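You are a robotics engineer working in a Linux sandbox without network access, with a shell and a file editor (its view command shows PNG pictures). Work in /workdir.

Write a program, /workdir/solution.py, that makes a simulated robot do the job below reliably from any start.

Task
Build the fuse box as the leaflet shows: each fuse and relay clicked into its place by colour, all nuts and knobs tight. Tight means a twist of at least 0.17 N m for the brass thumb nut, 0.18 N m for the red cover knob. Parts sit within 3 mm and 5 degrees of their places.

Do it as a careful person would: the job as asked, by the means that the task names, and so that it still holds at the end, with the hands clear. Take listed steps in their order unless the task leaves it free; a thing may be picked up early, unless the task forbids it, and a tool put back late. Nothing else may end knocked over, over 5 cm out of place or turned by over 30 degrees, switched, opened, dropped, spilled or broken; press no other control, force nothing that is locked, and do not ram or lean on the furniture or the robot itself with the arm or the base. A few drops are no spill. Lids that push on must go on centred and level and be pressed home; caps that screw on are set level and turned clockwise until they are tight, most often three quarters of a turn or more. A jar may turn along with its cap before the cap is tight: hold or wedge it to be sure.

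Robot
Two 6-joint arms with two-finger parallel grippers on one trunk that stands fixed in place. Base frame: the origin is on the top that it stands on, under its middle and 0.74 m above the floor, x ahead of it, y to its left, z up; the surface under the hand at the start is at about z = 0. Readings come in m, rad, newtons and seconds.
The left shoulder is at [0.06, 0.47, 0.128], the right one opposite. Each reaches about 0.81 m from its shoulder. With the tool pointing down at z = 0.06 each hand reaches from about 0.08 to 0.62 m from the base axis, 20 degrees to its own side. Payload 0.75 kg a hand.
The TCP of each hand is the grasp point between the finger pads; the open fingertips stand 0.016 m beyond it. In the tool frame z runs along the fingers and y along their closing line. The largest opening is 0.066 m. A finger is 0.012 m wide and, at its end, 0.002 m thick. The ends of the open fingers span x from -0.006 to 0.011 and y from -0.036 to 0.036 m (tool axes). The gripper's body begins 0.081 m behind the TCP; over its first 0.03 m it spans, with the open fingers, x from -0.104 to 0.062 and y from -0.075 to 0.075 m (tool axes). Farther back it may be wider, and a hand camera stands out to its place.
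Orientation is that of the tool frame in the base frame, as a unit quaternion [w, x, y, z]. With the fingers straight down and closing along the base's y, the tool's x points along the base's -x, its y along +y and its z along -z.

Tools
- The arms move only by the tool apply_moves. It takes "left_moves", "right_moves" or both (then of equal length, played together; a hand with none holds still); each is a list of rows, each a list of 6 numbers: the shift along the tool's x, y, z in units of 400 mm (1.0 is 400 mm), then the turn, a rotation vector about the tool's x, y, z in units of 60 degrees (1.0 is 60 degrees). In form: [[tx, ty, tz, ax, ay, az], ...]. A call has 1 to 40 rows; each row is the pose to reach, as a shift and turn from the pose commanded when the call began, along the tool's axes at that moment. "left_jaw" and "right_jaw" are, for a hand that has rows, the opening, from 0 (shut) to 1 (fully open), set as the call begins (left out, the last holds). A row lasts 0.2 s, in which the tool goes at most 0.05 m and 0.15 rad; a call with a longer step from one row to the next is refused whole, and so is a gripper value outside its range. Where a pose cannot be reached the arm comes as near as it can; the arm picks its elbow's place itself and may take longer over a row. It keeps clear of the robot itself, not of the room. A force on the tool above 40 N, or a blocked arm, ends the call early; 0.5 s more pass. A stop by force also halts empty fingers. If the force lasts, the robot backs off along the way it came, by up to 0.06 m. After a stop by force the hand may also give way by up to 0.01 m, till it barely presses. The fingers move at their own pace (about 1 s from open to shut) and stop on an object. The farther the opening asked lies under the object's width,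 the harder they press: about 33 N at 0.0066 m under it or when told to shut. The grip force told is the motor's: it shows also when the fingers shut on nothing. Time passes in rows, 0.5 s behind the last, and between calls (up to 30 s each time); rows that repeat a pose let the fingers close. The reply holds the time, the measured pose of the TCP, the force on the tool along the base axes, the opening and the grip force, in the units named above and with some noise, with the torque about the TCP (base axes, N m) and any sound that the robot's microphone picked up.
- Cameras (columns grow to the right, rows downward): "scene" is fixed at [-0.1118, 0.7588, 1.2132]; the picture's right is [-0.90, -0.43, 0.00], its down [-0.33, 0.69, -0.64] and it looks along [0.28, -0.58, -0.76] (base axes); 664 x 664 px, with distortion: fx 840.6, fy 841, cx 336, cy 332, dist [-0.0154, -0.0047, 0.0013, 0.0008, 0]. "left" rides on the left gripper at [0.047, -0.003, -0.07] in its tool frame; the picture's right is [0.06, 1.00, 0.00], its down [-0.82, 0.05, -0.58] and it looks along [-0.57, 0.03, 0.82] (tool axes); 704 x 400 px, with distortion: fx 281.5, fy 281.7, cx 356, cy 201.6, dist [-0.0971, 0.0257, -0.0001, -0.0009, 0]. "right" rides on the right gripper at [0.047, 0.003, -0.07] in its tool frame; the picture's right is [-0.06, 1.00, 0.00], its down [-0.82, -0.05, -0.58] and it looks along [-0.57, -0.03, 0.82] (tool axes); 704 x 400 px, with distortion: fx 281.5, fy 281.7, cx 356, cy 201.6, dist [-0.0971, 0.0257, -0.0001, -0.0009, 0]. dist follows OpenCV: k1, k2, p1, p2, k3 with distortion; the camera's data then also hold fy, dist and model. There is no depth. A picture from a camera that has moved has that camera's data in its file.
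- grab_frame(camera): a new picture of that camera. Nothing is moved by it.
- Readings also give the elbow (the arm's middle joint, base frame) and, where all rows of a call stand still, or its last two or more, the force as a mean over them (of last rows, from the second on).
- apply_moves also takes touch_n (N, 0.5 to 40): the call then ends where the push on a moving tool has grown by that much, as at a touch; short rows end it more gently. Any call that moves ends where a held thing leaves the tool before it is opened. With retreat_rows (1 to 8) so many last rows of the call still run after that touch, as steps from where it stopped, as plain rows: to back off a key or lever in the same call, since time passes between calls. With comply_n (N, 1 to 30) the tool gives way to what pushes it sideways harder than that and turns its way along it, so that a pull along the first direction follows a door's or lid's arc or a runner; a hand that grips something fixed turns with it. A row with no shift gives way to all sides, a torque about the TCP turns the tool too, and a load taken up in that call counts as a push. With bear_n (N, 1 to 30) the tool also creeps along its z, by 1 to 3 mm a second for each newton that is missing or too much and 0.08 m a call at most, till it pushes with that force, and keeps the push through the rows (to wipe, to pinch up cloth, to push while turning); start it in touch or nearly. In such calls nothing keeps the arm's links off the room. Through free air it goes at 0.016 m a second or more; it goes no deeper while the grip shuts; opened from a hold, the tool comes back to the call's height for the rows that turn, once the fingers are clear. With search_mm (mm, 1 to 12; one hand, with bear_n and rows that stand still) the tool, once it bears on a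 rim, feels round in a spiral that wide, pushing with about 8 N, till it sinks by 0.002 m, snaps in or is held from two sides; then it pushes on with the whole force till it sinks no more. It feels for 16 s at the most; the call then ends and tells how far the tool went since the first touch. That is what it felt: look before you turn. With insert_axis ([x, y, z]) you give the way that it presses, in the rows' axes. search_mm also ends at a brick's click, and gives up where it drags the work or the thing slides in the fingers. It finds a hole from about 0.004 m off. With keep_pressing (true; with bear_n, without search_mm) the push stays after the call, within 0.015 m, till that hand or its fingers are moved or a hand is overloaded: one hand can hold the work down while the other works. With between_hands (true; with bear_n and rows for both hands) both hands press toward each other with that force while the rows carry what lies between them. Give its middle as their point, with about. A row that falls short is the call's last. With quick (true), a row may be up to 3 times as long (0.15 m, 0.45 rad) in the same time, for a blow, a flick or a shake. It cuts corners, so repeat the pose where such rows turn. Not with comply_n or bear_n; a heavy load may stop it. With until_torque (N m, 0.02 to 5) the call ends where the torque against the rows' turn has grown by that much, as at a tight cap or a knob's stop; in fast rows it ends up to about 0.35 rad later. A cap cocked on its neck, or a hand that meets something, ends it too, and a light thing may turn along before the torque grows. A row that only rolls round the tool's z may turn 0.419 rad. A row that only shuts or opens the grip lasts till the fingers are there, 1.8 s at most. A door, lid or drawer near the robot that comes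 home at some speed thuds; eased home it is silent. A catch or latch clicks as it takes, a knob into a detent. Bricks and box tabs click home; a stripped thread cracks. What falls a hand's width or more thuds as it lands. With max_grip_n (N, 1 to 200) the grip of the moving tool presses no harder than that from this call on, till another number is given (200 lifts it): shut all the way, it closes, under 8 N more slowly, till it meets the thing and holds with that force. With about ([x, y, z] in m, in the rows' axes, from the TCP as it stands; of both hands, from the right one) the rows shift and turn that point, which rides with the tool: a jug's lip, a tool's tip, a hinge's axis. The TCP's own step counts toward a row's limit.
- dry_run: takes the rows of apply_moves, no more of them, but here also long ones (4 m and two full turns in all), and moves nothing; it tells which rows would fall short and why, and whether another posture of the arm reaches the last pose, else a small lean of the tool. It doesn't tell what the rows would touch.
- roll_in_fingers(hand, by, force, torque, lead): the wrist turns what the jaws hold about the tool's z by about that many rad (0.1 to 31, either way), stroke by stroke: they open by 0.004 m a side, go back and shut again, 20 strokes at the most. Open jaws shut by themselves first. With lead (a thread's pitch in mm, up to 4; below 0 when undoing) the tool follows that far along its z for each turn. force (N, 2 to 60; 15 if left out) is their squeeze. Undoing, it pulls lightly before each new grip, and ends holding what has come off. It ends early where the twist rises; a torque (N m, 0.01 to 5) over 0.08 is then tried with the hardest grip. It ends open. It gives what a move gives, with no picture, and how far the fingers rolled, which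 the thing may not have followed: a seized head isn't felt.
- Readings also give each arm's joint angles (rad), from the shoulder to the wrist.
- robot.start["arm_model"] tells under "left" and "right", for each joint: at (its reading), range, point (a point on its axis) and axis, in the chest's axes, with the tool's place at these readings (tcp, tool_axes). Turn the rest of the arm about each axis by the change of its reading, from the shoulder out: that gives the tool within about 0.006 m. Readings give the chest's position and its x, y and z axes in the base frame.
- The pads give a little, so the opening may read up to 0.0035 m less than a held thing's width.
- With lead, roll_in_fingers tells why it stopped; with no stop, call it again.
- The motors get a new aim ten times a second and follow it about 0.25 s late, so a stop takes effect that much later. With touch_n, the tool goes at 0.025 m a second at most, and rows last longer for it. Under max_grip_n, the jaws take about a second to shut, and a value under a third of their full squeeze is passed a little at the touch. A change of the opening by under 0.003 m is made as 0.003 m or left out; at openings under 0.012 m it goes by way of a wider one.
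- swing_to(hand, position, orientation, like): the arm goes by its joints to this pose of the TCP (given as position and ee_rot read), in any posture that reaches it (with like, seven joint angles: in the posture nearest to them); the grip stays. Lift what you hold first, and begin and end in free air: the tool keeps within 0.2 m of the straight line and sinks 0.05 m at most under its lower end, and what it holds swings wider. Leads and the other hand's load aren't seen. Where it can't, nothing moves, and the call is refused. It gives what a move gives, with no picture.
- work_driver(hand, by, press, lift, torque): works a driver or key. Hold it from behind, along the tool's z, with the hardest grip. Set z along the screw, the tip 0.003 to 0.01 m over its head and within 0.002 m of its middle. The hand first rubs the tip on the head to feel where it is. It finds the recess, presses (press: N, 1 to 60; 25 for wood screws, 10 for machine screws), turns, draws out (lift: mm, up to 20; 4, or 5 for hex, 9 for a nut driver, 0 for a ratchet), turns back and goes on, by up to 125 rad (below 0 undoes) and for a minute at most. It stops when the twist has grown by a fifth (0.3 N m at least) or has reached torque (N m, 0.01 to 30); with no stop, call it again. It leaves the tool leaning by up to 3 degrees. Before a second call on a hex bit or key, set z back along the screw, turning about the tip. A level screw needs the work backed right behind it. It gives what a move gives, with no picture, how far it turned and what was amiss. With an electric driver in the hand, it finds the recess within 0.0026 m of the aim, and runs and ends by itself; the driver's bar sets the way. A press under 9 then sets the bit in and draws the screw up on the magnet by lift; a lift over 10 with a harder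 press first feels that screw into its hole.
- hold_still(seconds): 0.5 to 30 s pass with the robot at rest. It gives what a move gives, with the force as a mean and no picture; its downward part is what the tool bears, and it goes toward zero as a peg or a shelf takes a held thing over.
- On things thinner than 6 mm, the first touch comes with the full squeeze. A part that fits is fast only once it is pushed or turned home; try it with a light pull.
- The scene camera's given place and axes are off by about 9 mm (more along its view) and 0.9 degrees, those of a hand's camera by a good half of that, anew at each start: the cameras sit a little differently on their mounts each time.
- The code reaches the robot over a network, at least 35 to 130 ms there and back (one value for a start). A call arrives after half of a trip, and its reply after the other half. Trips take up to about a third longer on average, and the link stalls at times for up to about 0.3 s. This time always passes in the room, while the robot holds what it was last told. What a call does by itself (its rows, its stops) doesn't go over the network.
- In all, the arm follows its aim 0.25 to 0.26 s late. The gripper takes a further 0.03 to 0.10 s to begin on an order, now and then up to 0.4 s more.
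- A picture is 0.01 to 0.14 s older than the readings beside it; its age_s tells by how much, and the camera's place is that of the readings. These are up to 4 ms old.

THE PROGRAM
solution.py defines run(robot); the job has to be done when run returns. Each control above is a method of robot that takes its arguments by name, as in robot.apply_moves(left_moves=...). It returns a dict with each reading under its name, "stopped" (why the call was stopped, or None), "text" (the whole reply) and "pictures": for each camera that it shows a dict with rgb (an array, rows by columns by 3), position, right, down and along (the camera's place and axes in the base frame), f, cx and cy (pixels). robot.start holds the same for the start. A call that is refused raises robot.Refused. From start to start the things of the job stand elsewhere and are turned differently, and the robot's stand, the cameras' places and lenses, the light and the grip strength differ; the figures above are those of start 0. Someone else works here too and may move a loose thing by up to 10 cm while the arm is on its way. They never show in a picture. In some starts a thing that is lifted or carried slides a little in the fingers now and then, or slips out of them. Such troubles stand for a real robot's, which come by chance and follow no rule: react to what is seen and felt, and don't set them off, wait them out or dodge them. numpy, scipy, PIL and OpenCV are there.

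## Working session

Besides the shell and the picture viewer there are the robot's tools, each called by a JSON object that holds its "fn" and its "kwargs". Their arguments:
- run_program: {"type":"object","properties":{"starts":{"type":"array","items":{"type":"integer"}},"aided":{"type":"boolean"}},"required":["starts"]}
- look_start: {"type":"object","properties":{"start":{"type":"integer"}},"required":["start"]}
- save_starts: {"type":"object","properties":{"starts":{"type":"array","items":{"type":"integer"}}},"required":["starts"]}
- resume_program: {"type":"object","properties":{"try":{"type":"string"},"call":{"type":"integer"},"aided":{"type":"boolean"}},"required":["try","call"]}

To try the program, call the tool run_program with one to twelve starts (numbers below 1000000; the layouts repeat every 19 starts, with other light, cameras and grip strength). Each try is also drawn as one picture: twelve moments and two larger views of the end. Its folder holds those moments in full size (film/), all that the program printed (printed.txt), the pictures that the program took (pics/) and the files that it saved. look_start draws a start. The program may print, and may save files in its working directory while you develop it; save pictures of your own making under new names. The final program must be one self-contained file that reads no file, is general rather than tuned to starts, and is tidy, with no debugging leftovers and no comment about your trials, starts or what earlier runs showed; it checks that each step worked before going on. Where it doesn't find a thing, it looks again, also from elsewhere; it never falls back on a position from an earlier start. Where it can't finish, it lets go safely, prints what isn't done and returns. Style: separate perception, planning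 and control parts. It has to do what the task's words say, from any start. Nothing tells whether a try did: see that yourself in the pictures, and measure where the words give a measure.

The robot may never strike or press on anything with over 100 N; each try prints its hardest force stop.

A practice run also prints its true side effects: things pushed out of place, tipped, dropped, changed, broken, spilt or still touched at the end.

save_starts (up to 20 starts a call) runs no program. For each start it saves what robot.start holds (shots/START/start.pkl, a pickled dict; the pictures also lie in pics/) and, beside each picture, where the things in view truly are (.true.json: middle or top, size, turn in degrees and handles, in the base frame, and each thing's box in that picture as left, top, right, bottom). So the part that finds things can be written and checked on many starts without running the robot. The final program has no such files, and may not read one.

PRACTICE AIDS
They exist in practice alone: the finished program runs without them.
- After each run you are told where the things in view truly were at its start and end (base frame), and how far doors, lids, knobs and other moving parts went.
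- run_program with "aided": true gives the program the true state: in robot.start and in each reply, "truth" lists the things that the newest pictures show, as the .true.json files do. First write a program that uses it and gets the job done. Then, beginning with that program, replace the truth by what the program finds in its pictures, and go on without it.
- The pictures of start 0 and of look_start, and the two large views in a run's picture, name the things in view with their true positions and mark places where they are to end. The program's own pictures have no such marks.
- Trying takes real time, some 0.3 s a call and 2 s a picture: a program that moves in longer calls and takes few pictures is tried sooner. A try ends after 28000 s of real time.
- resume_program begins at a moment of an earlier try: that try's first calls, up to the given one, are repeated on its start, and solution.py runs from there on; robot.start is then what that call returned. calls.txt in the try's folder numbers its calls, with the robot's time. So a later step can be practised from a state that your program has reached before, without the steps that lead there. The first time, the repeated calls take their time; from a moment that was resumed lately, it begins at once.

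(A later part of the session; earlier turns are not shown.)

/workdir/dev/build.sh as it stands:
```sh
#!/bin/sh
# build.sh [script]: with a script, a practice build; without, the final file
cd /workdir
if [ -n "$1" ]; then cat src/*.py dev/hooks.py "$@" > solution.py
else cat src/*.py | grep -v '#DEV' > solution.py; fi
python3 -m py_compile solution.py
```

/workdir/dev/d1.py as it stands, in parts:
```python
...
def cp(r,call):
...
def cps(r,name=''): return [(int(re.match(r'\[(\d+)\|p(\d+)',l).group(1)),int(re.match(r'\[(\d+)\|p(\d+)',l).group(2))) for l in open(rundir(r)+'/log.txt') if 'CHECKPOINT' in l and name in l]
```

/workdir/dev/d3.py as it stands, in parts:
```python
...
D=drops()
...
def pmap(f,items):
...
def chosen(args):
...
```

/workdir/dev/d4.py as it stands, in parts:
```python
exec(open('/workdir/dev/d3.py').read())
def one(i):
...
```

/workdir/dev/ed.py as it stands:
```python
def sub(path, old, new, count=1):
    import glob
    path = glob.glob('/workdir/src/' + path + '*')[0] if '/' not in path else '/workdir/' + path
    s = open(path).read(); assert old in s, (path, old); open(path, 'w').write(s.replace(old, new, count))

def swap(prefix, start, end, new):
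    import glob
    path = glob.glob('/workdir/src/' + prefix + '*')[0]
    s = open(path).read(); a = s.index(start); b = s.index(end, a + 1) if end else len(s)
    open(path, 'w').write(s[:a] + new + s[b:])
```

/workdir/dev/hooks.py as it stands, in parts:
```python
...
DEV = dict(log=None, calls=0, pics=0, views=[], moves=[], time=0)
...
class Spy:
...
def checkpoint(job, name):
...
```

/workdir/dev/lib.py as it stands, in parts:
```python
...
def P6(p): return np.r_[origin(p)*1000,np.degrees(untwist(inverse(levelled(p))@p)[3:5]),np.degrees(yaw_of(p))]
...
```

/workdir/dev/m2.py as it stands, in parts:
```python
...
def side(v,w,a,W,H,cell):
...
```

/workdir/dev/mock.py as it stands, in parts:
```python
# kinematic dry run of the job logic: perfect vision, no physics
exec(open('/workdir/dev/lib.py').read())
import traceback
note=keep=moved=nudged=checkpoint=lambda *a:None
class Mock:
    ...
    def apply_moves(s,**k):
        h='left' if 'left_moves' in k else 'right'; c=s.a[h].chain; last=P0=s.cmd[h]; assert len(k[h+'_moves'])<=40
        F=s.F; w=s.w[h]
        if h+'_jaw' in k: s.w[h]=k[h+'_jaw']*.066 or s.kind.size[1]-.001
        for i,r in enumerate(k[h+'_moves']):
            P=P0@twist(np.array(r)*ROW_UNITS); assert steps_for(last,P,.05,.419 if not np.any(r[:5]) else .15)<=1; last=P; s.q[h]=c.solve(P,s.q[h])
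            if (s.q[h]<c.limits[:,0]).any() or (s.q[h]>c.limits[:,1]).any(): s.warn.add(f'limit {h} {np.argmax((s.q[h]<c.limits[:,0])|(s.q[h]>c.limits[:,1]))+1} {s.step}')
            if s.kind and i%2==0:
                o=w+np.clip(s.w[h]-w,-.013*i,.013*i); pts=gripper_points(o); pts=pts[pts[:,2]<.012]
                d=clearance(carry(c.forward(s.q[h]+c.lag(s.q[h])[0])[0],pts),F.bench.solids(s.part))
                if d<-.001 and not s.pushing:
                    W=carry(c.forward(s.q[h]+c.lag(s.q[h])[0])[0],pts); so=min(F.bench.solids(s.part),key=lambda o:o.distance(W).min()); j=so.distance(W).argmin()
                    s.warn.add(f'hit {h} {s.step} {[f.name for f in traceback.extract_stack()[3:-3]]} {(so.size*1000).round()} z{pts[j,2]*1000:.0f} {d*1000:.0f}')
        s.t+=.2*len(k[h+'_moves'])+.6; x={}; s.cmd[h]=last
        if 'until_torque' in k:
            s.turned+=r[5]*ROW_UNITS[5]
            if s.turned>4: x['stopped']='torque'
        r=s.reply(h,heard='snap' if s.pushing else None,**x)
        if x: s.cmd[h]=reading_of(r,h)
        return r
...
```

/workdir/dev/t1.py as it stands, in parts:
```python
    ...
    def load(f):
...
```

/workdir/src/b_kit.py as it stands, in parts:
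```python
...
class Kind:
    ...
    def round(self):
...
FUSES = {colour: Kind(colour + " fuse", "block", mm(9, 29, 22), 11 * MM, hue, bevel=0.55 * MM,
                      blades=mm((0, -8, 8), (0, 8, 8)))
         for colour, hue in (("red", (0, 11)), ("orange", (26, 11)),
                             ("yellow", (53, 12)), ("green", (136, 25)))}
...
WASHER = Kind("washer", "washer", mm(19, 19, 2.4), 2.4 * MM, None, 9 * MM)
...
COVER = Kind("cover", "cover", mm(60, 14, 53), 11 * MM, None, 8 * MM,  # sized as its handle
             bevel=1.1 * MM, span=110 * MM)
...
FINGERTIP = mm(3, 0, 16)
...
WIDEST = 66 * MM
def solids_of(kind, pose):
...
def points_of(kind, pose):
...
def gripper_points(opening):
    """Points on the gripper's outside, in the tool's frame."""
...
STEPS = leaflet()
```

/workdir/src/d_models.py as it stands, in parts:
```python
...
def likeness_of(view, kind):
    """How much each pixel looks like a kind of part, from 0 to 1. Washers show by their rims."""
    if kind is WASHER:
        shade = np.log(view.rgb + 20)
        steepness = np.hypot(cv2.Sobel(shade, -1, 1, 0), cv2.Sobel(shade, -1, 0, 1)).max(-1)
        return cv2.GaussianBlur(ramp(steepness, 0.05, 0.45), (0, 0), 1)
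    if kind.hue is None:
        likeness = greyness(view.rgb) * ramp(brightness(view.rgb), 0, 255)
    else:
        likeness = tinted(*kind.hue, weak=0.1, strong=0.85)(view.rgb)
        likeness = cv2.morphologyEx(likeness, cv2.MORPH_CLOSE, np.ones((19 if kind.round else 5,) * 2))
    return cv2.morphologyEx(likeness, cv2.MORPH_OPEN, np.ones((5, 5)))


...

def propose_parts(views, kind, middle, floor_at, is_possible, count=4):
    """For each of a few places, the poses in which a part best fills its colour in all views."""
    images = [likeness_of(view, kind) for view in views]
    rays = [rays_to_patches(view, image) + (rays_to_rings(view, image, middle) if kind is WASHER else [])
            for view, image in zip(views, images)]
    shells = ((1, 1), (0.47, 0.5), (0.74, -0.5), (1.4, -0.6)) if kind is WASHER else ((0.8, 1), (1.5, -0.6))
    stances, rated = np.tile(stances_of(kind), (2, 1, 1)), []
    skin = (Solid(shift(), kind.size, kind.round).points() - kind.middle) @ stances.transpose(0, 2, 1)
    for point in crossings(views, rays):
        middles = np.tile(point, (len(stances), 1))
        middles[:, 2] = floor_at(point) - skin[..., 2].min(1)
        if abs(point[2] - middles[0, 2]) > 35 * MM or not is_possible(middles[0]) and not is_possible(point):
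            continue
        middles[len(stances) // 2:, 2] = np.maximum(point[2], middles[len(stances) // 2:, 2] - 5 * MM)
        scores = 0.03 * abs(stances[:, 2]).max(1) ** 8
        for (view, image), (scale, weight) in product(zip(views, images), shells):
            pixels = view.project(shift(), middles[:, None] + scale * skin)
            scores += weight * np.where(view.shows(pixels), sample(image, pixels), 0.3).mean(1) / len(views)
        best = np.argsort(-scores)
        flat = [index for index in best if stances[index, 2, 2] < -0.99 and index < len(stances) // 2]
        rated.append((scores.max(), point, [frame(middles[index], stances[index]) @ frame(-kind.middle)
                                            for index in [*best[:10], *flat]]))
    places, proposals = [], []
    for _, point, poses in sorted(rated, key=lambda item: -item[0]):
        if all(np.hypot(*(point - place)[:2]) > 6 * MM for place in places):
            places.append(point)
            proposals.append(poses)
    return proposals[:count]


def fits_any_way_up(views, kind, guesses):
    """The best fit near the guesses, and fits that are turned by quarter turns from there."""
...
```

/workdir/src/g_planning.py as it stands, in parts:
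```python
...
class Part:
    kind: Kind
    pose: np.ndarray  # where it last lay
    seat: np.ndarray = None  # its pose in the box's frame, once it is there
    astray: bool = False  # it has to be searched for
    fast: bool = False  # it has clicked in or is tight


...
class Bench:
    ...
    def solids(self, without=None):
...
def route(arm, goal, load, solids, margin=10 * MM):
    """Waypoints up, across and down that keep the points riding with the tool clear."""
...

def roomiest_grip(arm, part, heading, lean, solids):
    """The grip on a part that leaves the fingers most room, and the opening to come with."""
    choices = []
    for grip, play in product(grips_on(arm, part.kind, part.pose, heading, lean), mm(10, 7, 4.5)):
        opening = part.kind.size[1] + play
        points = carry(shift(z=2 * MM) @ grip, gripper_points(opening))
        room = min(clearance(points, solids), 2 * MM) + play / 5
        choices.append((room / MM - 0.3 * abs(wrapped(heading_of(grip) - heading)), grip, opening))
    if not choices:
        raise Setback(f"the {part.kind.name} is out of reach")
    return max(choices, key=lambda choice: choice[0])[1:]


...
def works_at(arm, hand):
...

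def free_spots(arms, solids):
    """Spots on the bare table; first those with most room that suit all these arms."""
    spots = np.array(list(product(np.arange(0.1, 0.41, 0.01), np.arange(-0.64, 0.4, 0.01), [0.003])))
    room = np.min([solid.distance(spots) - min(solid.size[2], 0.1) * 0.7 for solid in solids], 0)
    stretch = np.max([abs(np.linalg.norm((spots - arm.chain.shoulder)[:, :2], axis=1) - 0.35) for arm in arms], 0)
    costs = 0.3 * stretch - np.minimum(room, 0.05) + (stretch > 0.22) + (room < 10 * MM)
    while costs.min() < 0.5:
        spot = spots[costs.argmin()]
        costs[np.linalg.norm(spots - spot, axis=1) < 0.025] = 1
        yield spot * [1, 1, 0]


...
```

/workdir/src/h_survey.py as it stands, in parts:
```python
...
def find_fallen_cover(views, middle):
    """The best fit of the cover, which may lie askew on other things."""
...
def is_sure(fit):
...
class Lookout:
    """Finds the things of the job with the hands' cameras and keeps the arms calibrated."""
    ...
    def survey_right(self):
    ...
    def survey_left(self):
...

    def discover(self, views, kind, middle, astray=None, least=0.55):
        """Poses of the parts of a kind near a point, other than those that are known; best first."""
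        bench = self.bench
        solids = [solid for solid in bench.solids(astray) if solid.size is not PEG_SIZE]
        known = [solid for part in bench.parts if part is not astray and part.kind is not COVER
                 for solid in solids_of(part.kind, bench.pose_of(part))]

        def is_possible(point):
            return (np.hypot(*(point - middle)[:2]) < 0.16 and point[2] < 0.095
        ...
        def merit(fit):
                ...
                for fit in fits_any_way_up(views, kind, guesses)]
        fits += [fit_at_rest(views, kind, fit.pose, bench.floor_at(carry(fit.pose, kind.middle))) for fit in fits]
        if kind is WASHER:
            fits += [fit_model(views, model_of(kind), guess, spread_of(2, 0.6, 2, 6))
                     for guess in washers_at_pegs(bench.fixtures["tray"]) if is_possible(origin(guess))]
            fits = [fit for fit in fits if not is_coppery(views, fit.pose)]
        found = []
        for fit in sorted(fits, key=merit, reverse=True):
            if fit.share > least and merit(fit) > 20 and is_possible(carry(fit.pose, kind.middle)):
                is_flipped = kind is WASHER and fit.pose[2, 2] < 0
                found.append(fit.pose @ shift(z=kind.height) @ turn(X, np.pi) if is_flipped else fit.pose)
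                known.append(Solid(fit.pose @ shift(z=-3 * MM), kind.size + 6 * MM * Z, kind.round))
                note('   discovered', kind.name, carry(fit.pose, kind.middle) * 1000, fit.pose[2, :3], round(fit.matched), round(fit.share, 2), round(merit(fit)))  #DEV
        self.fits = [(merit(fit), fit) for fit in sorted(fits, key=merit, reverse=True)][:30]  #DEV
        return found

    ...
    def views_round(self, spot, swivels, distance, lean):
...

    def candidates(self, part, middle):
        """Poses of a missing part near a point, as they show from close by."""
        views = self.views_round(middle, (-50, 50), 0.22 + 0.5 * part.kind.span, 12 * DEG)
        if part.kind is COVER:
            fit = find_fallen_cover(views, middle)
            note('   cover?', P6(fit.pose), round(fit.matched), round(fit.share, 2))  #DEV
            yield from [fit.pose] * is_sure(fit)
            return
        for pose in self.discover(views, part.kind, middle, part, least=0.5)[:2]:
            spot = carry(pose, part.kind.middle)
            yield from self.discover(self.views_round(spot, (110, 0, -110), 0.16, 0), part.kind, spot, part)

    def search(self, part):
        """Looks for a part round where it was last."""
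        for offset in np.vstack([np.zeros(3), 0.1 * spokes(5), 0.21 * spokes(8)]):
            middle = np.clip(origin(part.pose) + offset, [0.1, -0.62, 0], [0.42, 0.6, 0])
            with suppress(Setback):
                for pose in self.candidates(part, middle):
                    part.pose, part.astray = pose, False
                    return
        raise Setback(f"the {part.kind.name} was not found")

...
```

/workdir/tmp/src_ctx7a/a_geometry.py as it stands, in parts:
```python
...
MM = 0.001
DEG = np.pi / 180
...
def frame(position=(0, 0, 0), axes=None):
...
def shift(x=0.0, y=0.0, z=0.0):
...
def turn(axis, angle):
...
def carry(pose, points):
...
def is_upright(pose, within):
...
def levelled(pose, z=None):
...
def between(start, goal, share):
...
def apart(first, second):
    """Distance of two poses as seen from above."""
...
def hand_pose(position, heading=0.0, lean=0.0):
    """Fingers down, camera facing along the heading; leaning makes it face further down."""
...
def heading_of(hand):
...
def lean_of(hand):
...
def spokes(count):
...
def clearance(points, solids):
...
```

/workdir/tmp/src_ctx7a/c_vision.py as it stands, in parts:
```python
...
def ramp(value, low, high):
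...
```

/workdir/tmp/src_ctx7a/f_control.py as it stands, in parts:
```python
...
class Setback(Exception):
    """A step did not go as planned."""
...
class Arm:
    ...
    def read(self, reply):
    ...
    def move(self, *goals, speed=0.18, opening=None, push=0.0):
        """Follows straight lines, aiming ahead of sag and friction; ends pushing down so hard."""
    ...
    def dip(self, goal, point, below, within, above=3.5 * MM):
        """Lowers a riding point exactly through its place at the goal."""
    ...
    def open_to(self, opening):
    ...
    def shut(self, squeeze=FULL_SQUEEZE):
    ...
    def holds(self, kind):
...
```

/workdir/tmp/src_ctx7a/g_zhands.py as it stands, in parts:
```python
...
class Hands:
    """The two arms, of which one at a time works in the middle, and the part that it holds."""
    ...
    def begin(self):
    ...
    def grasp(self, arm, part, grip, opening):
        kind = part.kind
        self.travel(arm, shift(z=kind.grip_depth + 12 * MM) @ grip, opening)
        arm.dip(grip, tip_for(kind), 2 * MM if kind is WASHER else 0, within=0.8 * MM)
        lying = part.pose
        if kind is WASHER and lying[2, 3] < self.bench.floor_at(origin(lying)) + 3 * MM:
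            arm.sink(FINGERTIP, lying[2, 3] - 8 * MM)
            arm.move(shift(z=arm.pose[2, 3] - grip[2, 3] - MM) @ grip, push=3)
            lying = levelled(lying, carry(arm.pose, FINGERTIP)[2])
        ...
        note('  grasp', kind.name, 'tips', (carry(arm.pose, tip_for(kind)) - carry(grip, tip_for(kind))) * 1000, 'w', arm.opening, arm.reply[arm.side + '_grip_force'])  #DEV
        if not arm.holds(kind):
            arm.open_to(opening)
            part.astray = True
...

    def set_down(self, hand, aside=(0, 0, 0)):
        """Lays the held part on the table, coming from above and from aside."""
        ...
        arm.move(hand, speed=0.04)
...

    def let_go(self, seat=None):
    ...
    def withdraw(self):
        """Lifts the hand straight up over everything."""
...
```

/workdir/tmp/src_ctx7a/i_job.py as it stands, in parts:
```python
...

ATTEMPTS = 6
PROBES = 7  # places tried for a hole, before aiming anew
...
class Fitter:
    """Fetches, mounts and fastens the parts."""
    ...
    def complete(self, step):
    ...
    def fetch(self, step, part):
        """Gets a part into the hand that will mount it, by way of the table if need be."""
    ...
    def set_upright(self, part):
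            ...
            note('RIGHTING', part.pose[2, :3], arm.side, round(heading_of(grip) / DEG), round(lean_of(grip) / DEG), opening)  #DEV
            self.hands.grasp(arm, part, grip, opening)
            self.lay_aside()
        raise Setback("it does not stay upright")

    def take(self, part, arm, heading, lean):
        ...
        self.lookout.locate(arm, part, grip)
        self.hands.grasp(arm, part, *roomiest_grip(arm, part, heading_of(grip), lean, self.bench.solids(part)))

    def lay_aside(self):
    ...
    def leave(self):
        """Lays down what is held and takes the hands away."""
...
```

View /workdir/tmp/a.png

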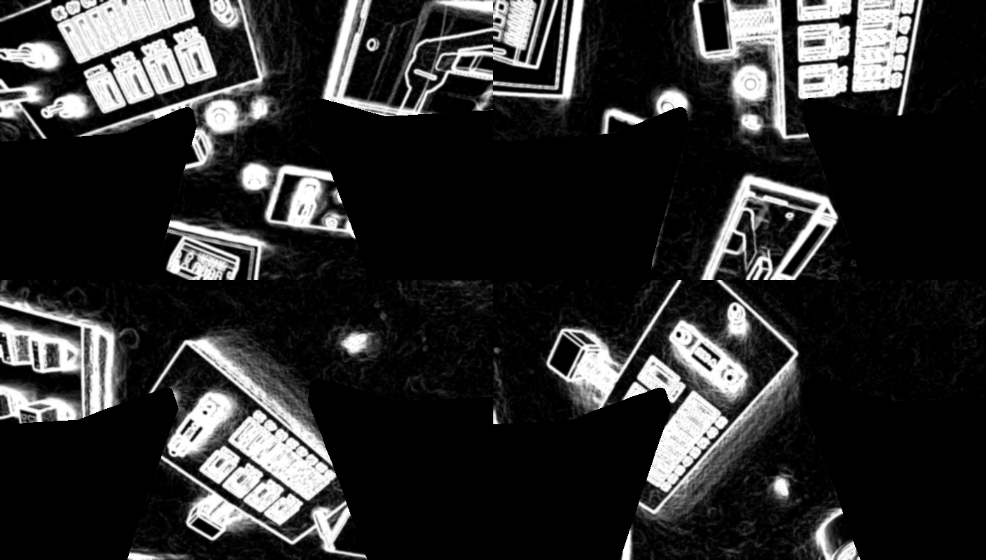

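```bash
cd /workdir; cat > dev/p6.py <<'E'
from ed import *
sub('d_','ramp(steepness, 0.05, 0.45)','ramp(steepness, 0.1, 1)')
sub('h_','astray=None, least=0.55):','astray=None, least=25):')
sub('h_','''            if fit.share > least and merit(fit) > 20 and is_possible(carry(fit.pose, kind.middle)):
                is_flipped = kind is WASHER and fit.pose[2, 2] < 0
                found.append(fit.pose @ shift(z=kind.height) @ turn(X, np.pi) if is_flipped else fit.pose)
''','''            if merit(fit) > least and is_possible(carry(fit.pose, kind.middle)):
                is_flipped = kind is WASHER and fit.pose[2, 2] < 0
                pose = fit.pose @ shift(z=kind.height) @ turn(X, np.pi) if is_flipped else fit.pose
                found.append(levelled(pose) if is_upright(pose, 7 * DEG) else pose)
''')
swap('h_','    def candidates','    def search','''    def candidates(self, part, middle):
        """Poses of a missing part near a point, as they show from close by."""
        if part.kind is COVER:
            fit = find_fallen_cover(self.views_round(middle, (-50, 50), 0.275, 12 * DEG), middle)
            note('   cover?', P6(fit.pose), round(fit.matched), round(fit.share, 2))  #DEV
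            yield from [fit.pose] * is_sure(fit)
            return
        views = self.views_round(middle, (-100, 0, 100), 0.22, 10 * DEG)
        for pose in self.discover(views, part.kind, middle, part, least=4)[:2]:
            spot = carry(pose, part.kind.middle)
            yield from self.discover(self.views_round(spot, (110, 0, -110), 0.16, 0), part.kind, spot, part)

''')
E
cd dev; python3 p6.py; cd ..; python3 - <<'E'
s=open('/workdir/dev/d4.py').read()
s=s.replace("    got=","    if found: pickle.dump(found[0],open(f'/workdir/tmp/pose_{i}.pkl','wb'))\n    got=")
open('/workdir/dev/d4.py','w').write(s)
E
export OMP_NUM_THREADS=1;  python3 dev/d4.py | grep "XX\|washer\|n2"
cat > dev/mock2.py <<'E'
# righting of really fallen poses, kinematics only
import sys
ARGS=sys.argv[1:]; sys.argv=sys.argv[:1]
exec(open('/workdir/dev/d3.py').read()); exec(open('/workdir/dev/mock.py').read().replace("exec(open('/workdir/dev/lib.py').read())",""))
ATTEMPTS=6; NOW={}
Lookout.discover=lambda s,views,kind,middle,astray=None,least=0:[NOW['pose']]
_lg=Hands.let_go
def lg(s,seat=None):
    P,kind=s.held_pose,s.part.kind; lean=round(lean_of(s.working.pose)/DEG)
    if kind.round: P=P@turn(Z,np.arctan2(P[2,1],P[2,0]))
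    ax=abs(P[2,:3]).argmax()
    if not(kind in FUSES.values() and P[2,2]>.9):
        R=Rotation.align_vectors([Z],[P[:3,ax]*np.sign(P[2,ax])])[0].as_matrix(); P=frame(carry(P,kind.middle),R@P[:3,:3])@frame(-kind.middle); P=shift(z=-points_of(kind,P)[:,2].min())@P
    NOW['pose']=P; NOW['log']+=f" lay{lean}@{P[0,3]*100:.0f},{P[1,3]*100:.0f}->{np.degrees(np.arccos(np.clip(P[2,2],-1,1))):.0f}{'xyz'[ax]}"; _lg(s,seat)
Hands.let_go=lg
_gr=Hands.grasp
def gr(s,arm,part,grip,opening):
    arm.robot.kind=replace(part.kind,size=part.kind.size[[1,0,2]]) if not part.kind.round and abs(grip[:3,1]@part.pose[:3,0])>.7 else part.kind
    room=clearance(carry(shift(z=MM)@grip,gripper_points(opening)),s.bench.solids(part))
    NOW['log']+=f" | {arm.side[0]}{round(lean_of(grip)/DEG)}"+(f"(room{room*1000:.0f})" if room<0 else ''); _gr(s,arm,part,grip,opening)
Hands.grasp=gr
def one(i):
    global TRUE
    try: pose=pickle.load(open(f'/workdir/tmp/pose_{i}.pkl','rb'))
    except FileNotFoundError: return ''
    d=D[i]; F0=cp(d['run'],cps(d['run'])[0][0]); r=Mock(int(d['run'].split('start')[1])%19); F=r.F=Fitter(r); r.step=''; t=time.time()
    F.bench.fixtures,F.bench.parts=F0.bench.fixtures,F0.bench.parts; TRUE=F.lookout.places=F0.lookout.places
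    part=r.part=F.bench.parts[d['part']]; NOW.update(pose=pose,log=''); part.pose=pose; part.astray=True; step=[s for s in STEPS if s.kind is part.kind][0]
    F.hands.begin(); r.kind=part.kind; r.pushing=False
    try: F.fetch(step,part)
    except Setback as e: NOW['log']+=' XX '+str(e)
    except Exception: NOW['log']+=traceback.format_exc()
    return f"{i} {part.kind.name} @{pose[0,3]*100:.0f},{pose[1,3]*100:.0f} {np.degrees(np.arccos(np.clip(pose[2,2],-1,1))):.0f}{NOW['log']} cpu{time.time()-t:.0f} {sorted(r.warn)[:2] or ''}"
print('\n'.join(pmap(one,chosen(ARGS))))
E
timeout 250 python3 dev/mock2.py 1 3 4 6 7 11 12 13 14 21 25 29 2>&1 | cut -c1-420
```

```text
   0 washer       true   0 n1 7s | m127 sh0.96 tilt178 d4 | m3 sh0.41 tilt34 d127
XX 1 washer       true  90 n0 7s | m3 sh0.32 tilt0 d158 | m1 sh0.22 tilt34 d148
   9 washer       true 180 n1 12s | m60 sh0.91 tilt2 d2 | m20 sh0.56 tilt134 d36
   12 washer       true 154 n1 8s | m102 sh0.94 tilt27 d3 | m2 sh0.24 tilt34 d31
   20 washer       true   0 n2 5s | m139 sh0.99 tilt2 d2 | m27 sh0.77 tilt44 d94
   23 washer       true   0 n1 7s | m130 sh0.97 tilt0 d3 | m121 sh0.94 tilt180 d43
   28 white relay  true  90 n2 24s | m90 sh0.66 tilt89 d1 | m41 sh0.65 tilt4 d1
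XX 31 yellow fuse  true 118 n0 4s | m13 sh0.42 tilt101 d8 | m5 sh0.33 tilt161 d7
   33 washer       true  24 n1 13s | m30 sh0.76 tilt157 d3 | m7 sh0.54 tilt142 d59
   36 washer       true   0 n2 10s | m113 sh0.92 tilt180 d3 | m16 sh0.51 tilt145 d46

3 main fuse @38,-3 177 | r-30 lay35@41,-55->90x | r-30 lay36@40,-55->0z | r0 cpu6 ["hit right  ['__init__', '_repopulate_pool', '_repopulate_pool_static', 'start', '_Popen', '__init__', '_launch', '_bootstrap', 'run', 'worker', 'mapstar', 'one', 'fetch', 'set_upright', 'gr', 'grasp', 'dip', 'lower', 'nudge'] [46. 68. 34.] z-60 -2"]
4 grey relay @26,-36 91 | r10(room-1) lay12@41,-55->90x | r40 lay-51@40,-55->0z | r0 cpu5 ["hit right  ['__init__', '_repopulate_pool', '_repopulate_pool_static', 'start', '_Popen', '__init__', '_launch', '_bootstrap', 'run', 'worker', 'mapstar', 'one', 'fetch', 'set_upright', 'gr', 'grasp', 'dip', 'lower', 'nudge'] [ 9. 29. 22.] z10 -2", "hit right  ['__init__', '_repopulate_pool', '_repopulate_pool_static', 'start'
6 white relay @20,-28 177 | r-20 lay43@41,-56->90x | r-40 lay51@40,-55->0z | r0 cpu6 ["hit right  ['__init__', '_repopulate_pool', '_repopulate_pool_static', 'start', '_Popen', '__init__', '_launch', '_bootstrap', 'run', 'worker', 'mapstar', 'one', 'fetch', 'set_upright', 'gr', 'grasp', 'dip', 'lower', 'nudge'] [248. 116.  30.] z-8 -1"]
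7 orange fuse @23,-16 90 | r-30 lay50@21,-58->11z | r11 cpu3 
11 red knob @33,12 163 | l-20 lay28@41,39->90x | l-30 lay36@40,39->0z | l0 cpu9 
12 washer @35,8 27 | l0 lay-15@13,0->0z | r0 cpu4 ["hit left  ['__init__', '_repopulate_pool', '_repopulate_pool_static', 'start', '_Popen', '__init__', '_launch', '_bootstrap', 'run', 'worker', 'mapstar', 'one', 'fetch', 'set_upright', 'gr', 'grasp', 'dip', 'lower', 'nudge'] [260.  84.   6.] z10 -2"]
13 brass nut @36,-6 179 | r-30 lay35@34,-27->90x | r-30 lay35@34,-26->0z | r0 cpu8 ["hit right  ['__init__', '_repopulate_pool', '_repopulate_pool_static', 'start', '_Popen', '__init__', '_launch', '_bootstrap', 'run', 'worker', 'mapstar', 'one', 'fetch', 'set_upright', 'gr', 'grasp', 'dip', 'lower', 'nudge'] [46. 68. 34.] z-34 -2"]
14 grey relay @30,-29 90 | r40 lay-50@34,-26->0z | r0 cpu3 
21 brass nut @20,17 90 | l30 lay-34@28,20->0z | l0 lay1@25,4->0z | r0 cpu6 
25 main fuse @37,1 90 | l20 lay-45@28,20->0z | l0 lay1@25,4->0z | r0 cpu5 
29 red fuse @28,-11 90 | r-30 lay49@40,-55->11z | r0 cpu3 
```

```bash
cd /workdir; cat > dev/p7.py <<'E'
from ed import *
sub('d_','ramp(steepness, 0.1, 1)','ramp(steepness, 0.06, 0.6)')
sub('d_','is_possible, count=4):','is_possible):')
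sub('d_','    return proposals[:count]\n\n\ndef fits_any','    return proposals[:10 if kind is WASHER else 4]\n\n\ndef fits_any')
E
cd dev; python3 p7.py; cd ..; export OMP_NUM_THREADS=1;  python3 dev/d4.py washer; sed -i 's/\[f.name for f in traceback.extract_stack()\[3:-3\]\]/[f.name for f in traceback.extract_stack()[3:-3]][-4:]/' dev/mock.py; timeout 450 python3 dev/mock2.py 2>&1 | cut -c1-210 | grep -v "^$"
```

```text
   0 washer       true   0 n1 11s | m127 sh0.96 tilt2 d4 | m14 sh0.53 tilt85 d102
   1 washer       true  90 n1 10s | m52 sh0.76 tilt91 d3 | m10 sh0.45 tilt112 d162
   9 washer       true 180 n1 10s | m57 sh0.90 tilt178 d2 | m16 sh0.50 tilt90 d67
   12 washer       true 154 n1 9s | m99 sh0.93 tilt26 d3 | m12 sh0.46 tilt90 d43
   20 washer       true   0 n1 8s | m141 sh0.99 tilt180 d2 | m9 sh0.50 tilt18 d149
   23 washer       true   0 n1 9s | m130 sh0.97 tilt0 d3 | m121 sh0.94 tilt180 d43
   33 washer       true  24 n1 11s | m30 sh0.76 tilt157 d3 | m18 sh0.55 tilt62 d19
   36 washer       true   0 n2 10s | m116 sh0.93 tilt180 d3 | m24 sh0.60 tilt78 d41
0 washer @33,-2 0 | r0 cpu1 
1 washer @26,-2 89 | l30 lay-34@40,39->0z | l0 lay1@30,0->0z | r0 cpu5 
2 brass nut @33,21 26 | l0 lay-15@30,0->0z | r0 cpu4 
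3 main fuse @38,-3 177 | r-30 lay35@41,-55->90x | r-30 lay36@40,-55->0z | r0 cpu5 ["hit right  ['grasp', 'dip', 'lower', 'nudge'] [46. 68. 34.] z-60 -2"]
4 grey relay @26,-36 91 | r10(room-1) lay12@41,-55->90x | r40 lay-51@40,-55->0z | r0 cpu4 ["hit right  ['dip', 'settle', 'mv', 'move'] [ 9. 29. 22.] z10 -1", "hit right  ['fetch', 'set_upright', 'gr', 'grasp'] 
5 blue relay @27,-17 90 | r40 lay-49@40,-55->0z | r0 cpu3 
6 white relay @20,-28 177 | r-20 lay43@41,-56->90x | r-40 lay51@40,-55->0z | r0 cpu5 ["hit right  ['grasp', 'dip', 'lower', 'nudge'] [248. 116.  30.] z-8 -1"]
7 orange fuse @23,-16 90 | r-30 lay50@21,-58->11z | r11 cpu3 
8 yellow fuse @10,-23 90 | r30 lay-48@21,-58->11z | r11 cpu3 
9 washer @24,-7 0 | r0(room-5) cpu1 ["hit right  ['dip', 'settle', 'mv', 'move'] [248. 116.  30.] z10 -3", "hit right  ['dip', 'settle', 'mv', 'move'] [248. 116.  30.] z10 -4"]
10 brass nut @22,6 0 | r0 cpu2 
11 red knob @33,12 163 | l-20 lay28@41,39->90x | l-30 lay36@40,39->0z | l0 cpu8 
12 washer @35,8 26 | l0 lay-15@13,0->0z | r0 cpu4 ["hit left  ['grasp', 'dip', 'lower', 'nudge'] [260.  84.   6.] z10 -2"]
13 brass nut @36,-6 179 | r-30 lay35@34,-27->90x | r-30 lay35@34,-26->0z | r0 cpu7 ["hit right  ['grasp', 'dip', 'lower', 'nudge'] [46. 68. 34.] z-34 -2"]
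14 grey relay @30,-29 90 | r40 lay-50@34,-26->0z | r0 cpu3 
15 blue relay @29,-28 90 | r0 lay1@33,-26->90y | r-40 lay49@40,-39->0z | r-4 cpu5 
20 washer @26,4 0 | r0 cpu2 
21 brass nut @20,17 90 | l30 lay-34@28,20->0z | l0 lay1@25,4->0z | r0 cpu5 
22 red knob @38,29 0 | l0 cpu3 
23 washer @27,1 0 | r0 cpu2 ["hit right  ['fetch', 'take', 'gr', 'grasp'] [46. 68. 34.] z-34 -5", "hit right  ['gr', 'grasp', 'mv', 'move'] [46. 68. 34.] z-34 -2"]
24 brass nut @22,-3 179 | l40 lay-24@27,20->90x | l30 lay-35@28,20->0z | l0 lay1@25,4->0z | r0 cpu9 
25 main fuse @37,1 90 | l20 lay-45@28,20->0z | l0 lay1@25,4->0z | r0 cpu4 
26 grey relay @24,-25 90 | r30(room-4) lay15@41,-55->90x | r-40 lay51@40,-55->0z | r0 cpu6 ["hit right  ['dip', 'settle', 'mv', 'move'] [248. 116.  30.] z10 -4", "hit right  ['fetch', 'set_upright', 'gr', 'gras
27 blue relay @35,-18 178 | r-30 lay33@41,-56->90x | r-40 lay51@40,-55->0z | r0 cpu6 
28 white relay @29,-16 89 | r20 lay15@41,-55->90y | r-40 lay51@40,-55->0z | r0 cpu6 
29 red fuse @28,-11 90 | r-30 lay49@40,-55->11z | r0 cpu3 
30 orange fuse @19,-15 92 | r-30 lay51@22,-52->11z | r11 cpu3 
32 green fuse @16,-33 90 | r30 lay-48@40,-39->11z | r0 cpu3 
33 washer @27,-2 23 | r0(room-4) lay-1@14,-0->0z | r0 cpu3 ["hit right  ['dip', 'settle', 'mv', 'move'] [248. 116.  30.] z10 -3", "hit right  ['dip', 'settle', 'mv', 'move'] [248. 116.  30.] z10 -4"]
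34 brass nut @24,3 0 | r0 cpu2 
35 red knob @25,-9 178 | r-20 lay44@39,-61->90x | r-30 lay36@38,-61->0z | r0 lay1@14,-0->0z | l0 cpu9 
36 washer @29,2 0 | r0 cpu2 ["hit right  ['fetch', 'take', 'gr', 'grasp'] [248. 116.  30.] z10 -14", "hit right  ['gr', 'grasp', 'mv', 'move'] [248. 116.  30.] z10 -13"]
37 brass nut @48,21 179 | l-30 lay34@11,11->90x | l-30 lay36@11,12->0z | l0 lay1@14,0->0z | r0 cpu8 
38 grey relay @21,-22 90 | r0 lay0@37,-61->90x | r40 lay-49@38,-61->0z | r0 cpu4 
39 blue relay @24,-14 90 | r40 lay-51@38,-61->0z | r0 cpu2 
40 white relay @31,-20 179 | r-20 lay45@39,-61->90x | r-40 lay50@38,-61->0z | r0 cpu4 
41 red fuse @26,-11 103 | r20 lay7@37,-61->90x | r40 lay-38@21,-48->11z | r11 cpu5 
42 orange fuse @24,-11 102 | r0 lay15@39,-61->90x | r-40 lay39@21,-48->11z | r11 cpu5 ["hit right  ['dip', 'settle', 'mv', 'move'] [248. 116.  30.] z10 -1", "hit right  ['grasp', 'dip', 'lower', 'nudge'] [248. 
43 green fuse @26,-20 90 | r-40(room-9) lay39@21,-48->11z | r11 cpu3 ["hit right  ['dip', 'settle', 'mv', 'move'] [248. 116.  30.] z10 -7", "hit right  ['dip', 'settle', 'mv', 'move'] [248. 116.  30.] z10 -9"]
44 brass nut @16,10 180 | l30 lay-34@9,12->90x | l30 lay-35@10,12->0z | l0 lay1@12,-6->0z | r0 cpu8 
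45 red knob @33,16 90 | l-20 lay45@10,12->0z | l0 cpu4 
46 brass nut @21,0 0 | r0 cpu2 
47 main fuse @36,8 90 | l-20 lay45@10,12->0z | l0 lay0@12,-6->0z | r0 cpu4 
48 grey relay @26,-11 89 | r-40(room-0) lay49@40,-39->0z | r0 cpu3 ["hit right  ['dip', 'settle', 'mv', 'move'] [ 8.  8. 55.] z10 -2", "hit right  ['grasp', 'dip', 'lower', 'nudge'] [ 8.  8. 55.] z2 -1"]
49 blue relay @25,-16 90 | r-40 lay50@40,-39->0z | r0 cpu2 
50 white relay @34,-27 111 | r-10 lay10@41,-55->90x | r-40 lay51@40,-39->0z | r0 cpu6 
51 red fuse @21,-11 89 | r30 lay-49@40,-39->11z | r-12 cpu3 
52 orange fuse @28,-23 91 | r-30(room-7) lay51@21,-48->11z | r-17 cpu3 ["hit right  ['dip', 'settle', 'mv', 'move'] [22. 28. 26.] z10 -7", "hit right  ['dip', 'settle', 'mv', 'move'] [22. 28. 26.] z10 -8"]
53 yellow fuse @11,-21 91 | l-40 lay41@10,12->11z | r-13 cpu4 
54 green fuse @9,-32 90 | r-40 lay38@21,-48->11z | r-17 cpu3 
55 brass nut @33,1 180 | r-20 lay45@39,-61->90x | r-30 lay36@38,-61->0z | r0 cpu7 ["hit right  ['grasp', 'dip', 'lower', 'nudge'] [248. 116.  30.] z10 -1"]
56 red knob @32,22 180 | l-30 lay35@12,12->90x | l-30 lay35@11,12->0z | l0 cpu7 
57 main fuse @34,9 0 | l0(room-9) lay0@17,0->0z | r0 cpu3 ["hit left  ['dip', 'settle', 'mv', 'move'] [248. 116.  30.] z10 -4", "hit left  ['dip', 'settle', 'mv', 'move'] [248. 116.  30.] z2 -7"]
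58 grey relay @26,-19 91 | r30(room-4) lay15@39,-61->90x | r-40 lay50@38,-61->0z | r-4 cpu5 ["hit right  ['dip', 'settle', 'mv', 'move'] [248. 116.  30.] z2 -4", "hit right  ['dip', 'settle', 'mv', 'move'] [248
59 blue relay @27,-27 90 | r-40(room-2) lay50@38,-61->0z | r0 cpu3 ["hit right  ['dip', 'settle', 'mv', 'move'] [ 9. 29. 22.] z2 -3", "hit right  ['fetch', 'set_upright', 'gr', 'grasp'] [ 9. 29. 22.] z2 -2"]
60 white relay @28,-19 70 | r30 lay-39@38,-61->0z | r0 cpu2 
61 orange fuse @11,-25 90 | r30 lay-49@21,-48->11z | r11 cpu3 
```

View /workdir/runs/017_start80/pics/000_scene.png

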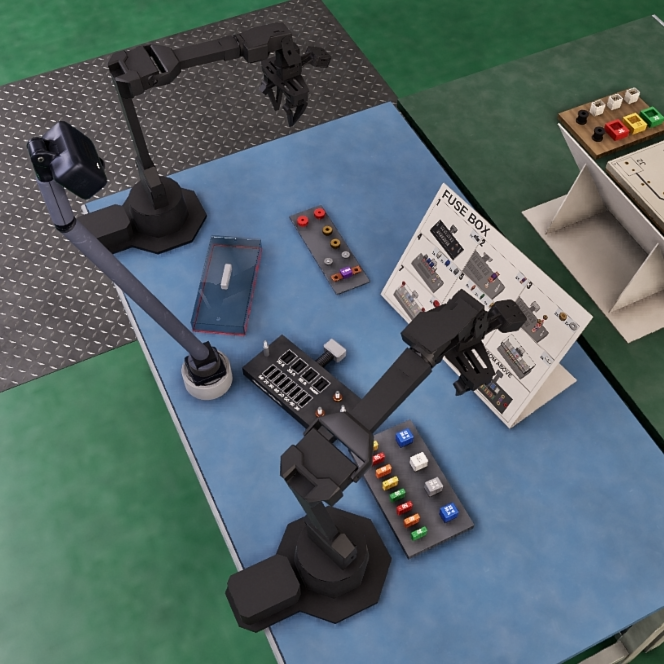

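```bash
cd /workdir; cat > dev/p8.py <<'E'
from ed import *
sub('g_p','''    fast: bool = False''','''    missed: bool = False  # the fingers have just shut beside it
    drawn: bool = False  # it has just been drawn out of a corner
    fast: bool = False''')
sub('g_p','''def roomiest_grip''','''def room_for(grip, opening, solids):
    return clearance(carry(shift(z=2 * MM) @ grip, gripper_points(opening)), solids)


def roomiest_grip''')
sub('g_p','''        points = carry(shift(z=2 * MM) @ grip, gripper_points(opening))
        room = min(clearance(points, solids), 2 * MM) + play / 5
''','''        room = min(room_for(grip, opening, solids), 2 * MM) + play / 5
''')
sub('g_p','''def free_spots''','''def way_out(arm, part, solids):
    """The hand's first and last pose for drawing a part by its top to where it has more room."""
    body = solids_of(part.kind, part.pose)[0].points()
    top = np.r_[body.mean(0)[:2], body[:, 2].max()]
    points = points_of(part.kind, part.pose) * [1, 1, 0] + (body[:, 2].min() + 4 * MM) * Z
    walls = [solid for solid in solids if solid.points()[:, 2].max() > points[0, 2]]
    way = max(0.02 * spokes(16), key=lambda way: sum(clearance(points + share * way, walls) for share in (0.3, 1)))
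    hands = [hand_pose((0, 0, 0), heading) for heading in np.arange(0, 360, 30) * DEG]
    hands = [frame(top - carry(hand, FINGERTIP)) @ hand for hand in hands]
    hand = max(hands, key=lambda hand: min(room_for(shift(z=5 * MM) @ hand, 8 * MM, solids), 0.02) + works_at(arm, hand))
    return hand, frame(way) @ hand


def free_spots''')
sub('g_z','''        if not arm.holds(kind):
            arm.open_to(opening)''','''        part.missed, part.drawn = not arm.holds(kind), False
        if part.missed:
            arm.open_to(opening)''')
sub('g_z','''    def set_down(''','''    def draw_along(self, arm, part, start, end):
        """Slides a part with the fingertips pressing lightly on it."""
        part.astray = part.drawn = True
        self.travel(arm, shift(z=15 * MM) @ start, 12 * MM if part.kind.round else 5 * MM)
        arm.dip(start, FINGERTIP, 2 * MM, within=MM)
        arm.move(shift(z=arm.pose[2, 3] - end[2, 3] - 2.5 * MM) @ end, speed=0.02)

    def set_down(''')
sub('i_','''            self.hands.grasp(arm, part, grip, opening)
''','''            self.pick(arm, part, grip, opening)
''')
sub('i_','''        self.hands.grasp(arm, part, *roomiest_grip(arm, part, heading_of(grip), lean, self.bench.solids(part)))
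''','''        self.pick(arm, part, *roomiest_grip(arm, part, heading_of(grip), lean, self.bench.solids(part)))

    def pick(self, arm, part, grip, opening):
        """Grasps a part, unless it first has to be drawn out of a corner."""
        solids = self.bench.solids(part)
        note('  room', round(room_for(grip, opening, solids) * 1000, 1))  #DEV
        if not part.drawn and room_for(grip, opening, solids) < (MM if part.missed else -2.5 * MM):
            self.hands.draw_along(arm, part, *way_out(arm, part, solids))
            raise Setback("the fingers had no room round it")
        self.hands.grasp(arm, part, grip, opening)
''')
sub('i_','ATTEMPTS = 6','ATTEMPTS = 8')
E
cd dev; python3 p8.py; cd ..; cat > exp/drop2.py <<'E'
ATTEMPTS = 5
_travel = Hands.travel
def travel(self, arm, goal, opening=WIDEST):
    rng = DEV.get('rng')
    if self.part and DEV.get('armed') and apart(arm.pose, goal) > .06:
        DEV['armed'] -= 1
        if not DEV['armed']:
            load = np.vstack([gripper_points(arm.opening), points_of(self.part.kind, self.hold)])
            way = route(arm, goal, load, self.bench.solids(self.part)); k = rng.integers(1, len(way) - 1)
            low = carry(way[k - 1], FINGERTIP)[2] > .12
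            if low: k = 1
            arm.move(*way[:k]); arm.move(between(way[k - 1], way[k], .3), opening=arm.opening + .007); arm.shut()
            note('SABOTAGE', P6(self.held_pose)); raise Setback('let fall on purpose')
    _travel(self, arm, goal, opening)
Hands.travel = travel
def run(robot):
    robot = Spy(robot); F = Fitter(robot); out = []
    rng = DEV['rng'] = np.random.default_rng(int(np.asarray(robot.start['pictures']['scene']['rgb']).sum()) % 100000)
    F.hands.begin(); F.lookout.survey_right(); F.lookout.survey_left()
    numbers = PLANS[rng.integers(len(PLANS))]
    for number in numbers:
        step = STEPS[number - 1]; DEV['armed'] = 1; t = DEV['time']
        try: checkpoint(F, str(step)); F.complete(step); out.append(f'{number}:{DEV["time"] - t:.0f}s'); note('DONE', step)
        except Exception as e:
            out.append(f'{number}:FAIL'); note('FAILED', step, e if isinstance(e, F.troubles) else traceback.format_exc())
            with suppress(*F.troubles):
                if F.hands.part: F.hands.let_go()
                F.hands.withdraw()
            if step.kind is COVER: break
    F.leave(); print(*out)
PLANS = [(1, 2, 4, 6, 10, 11), (9, 12, 13, 18, 19, 20)]
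E
OMP_NUM_THREADS=1 python3 dev/mock2.py 26 43 57 9 | cut -c1-300; dev/build.sh exp/drop2.py; cp -r src tmp/src_ctx7b
```

```text
9 washer @24,-7 0 XX the fingers had no room round it cpu1 ["hit right  ['dip', 'settle', 'mv', 'move'] [248. 116.  30.] z10 -1", "hit right  ['draw_along', 'dip', 'lower', 'nudge'] [248. 116.  30.] z10 -5"]
26 grey relay @24,-25 90 XX the fingers had no room round it cpu1 
43 green fuse @26,-20 90 XX the fingers had no room round it cpu2 
57 main fuse @34,9 0 XX the fingers had no room round it cpu2 
```

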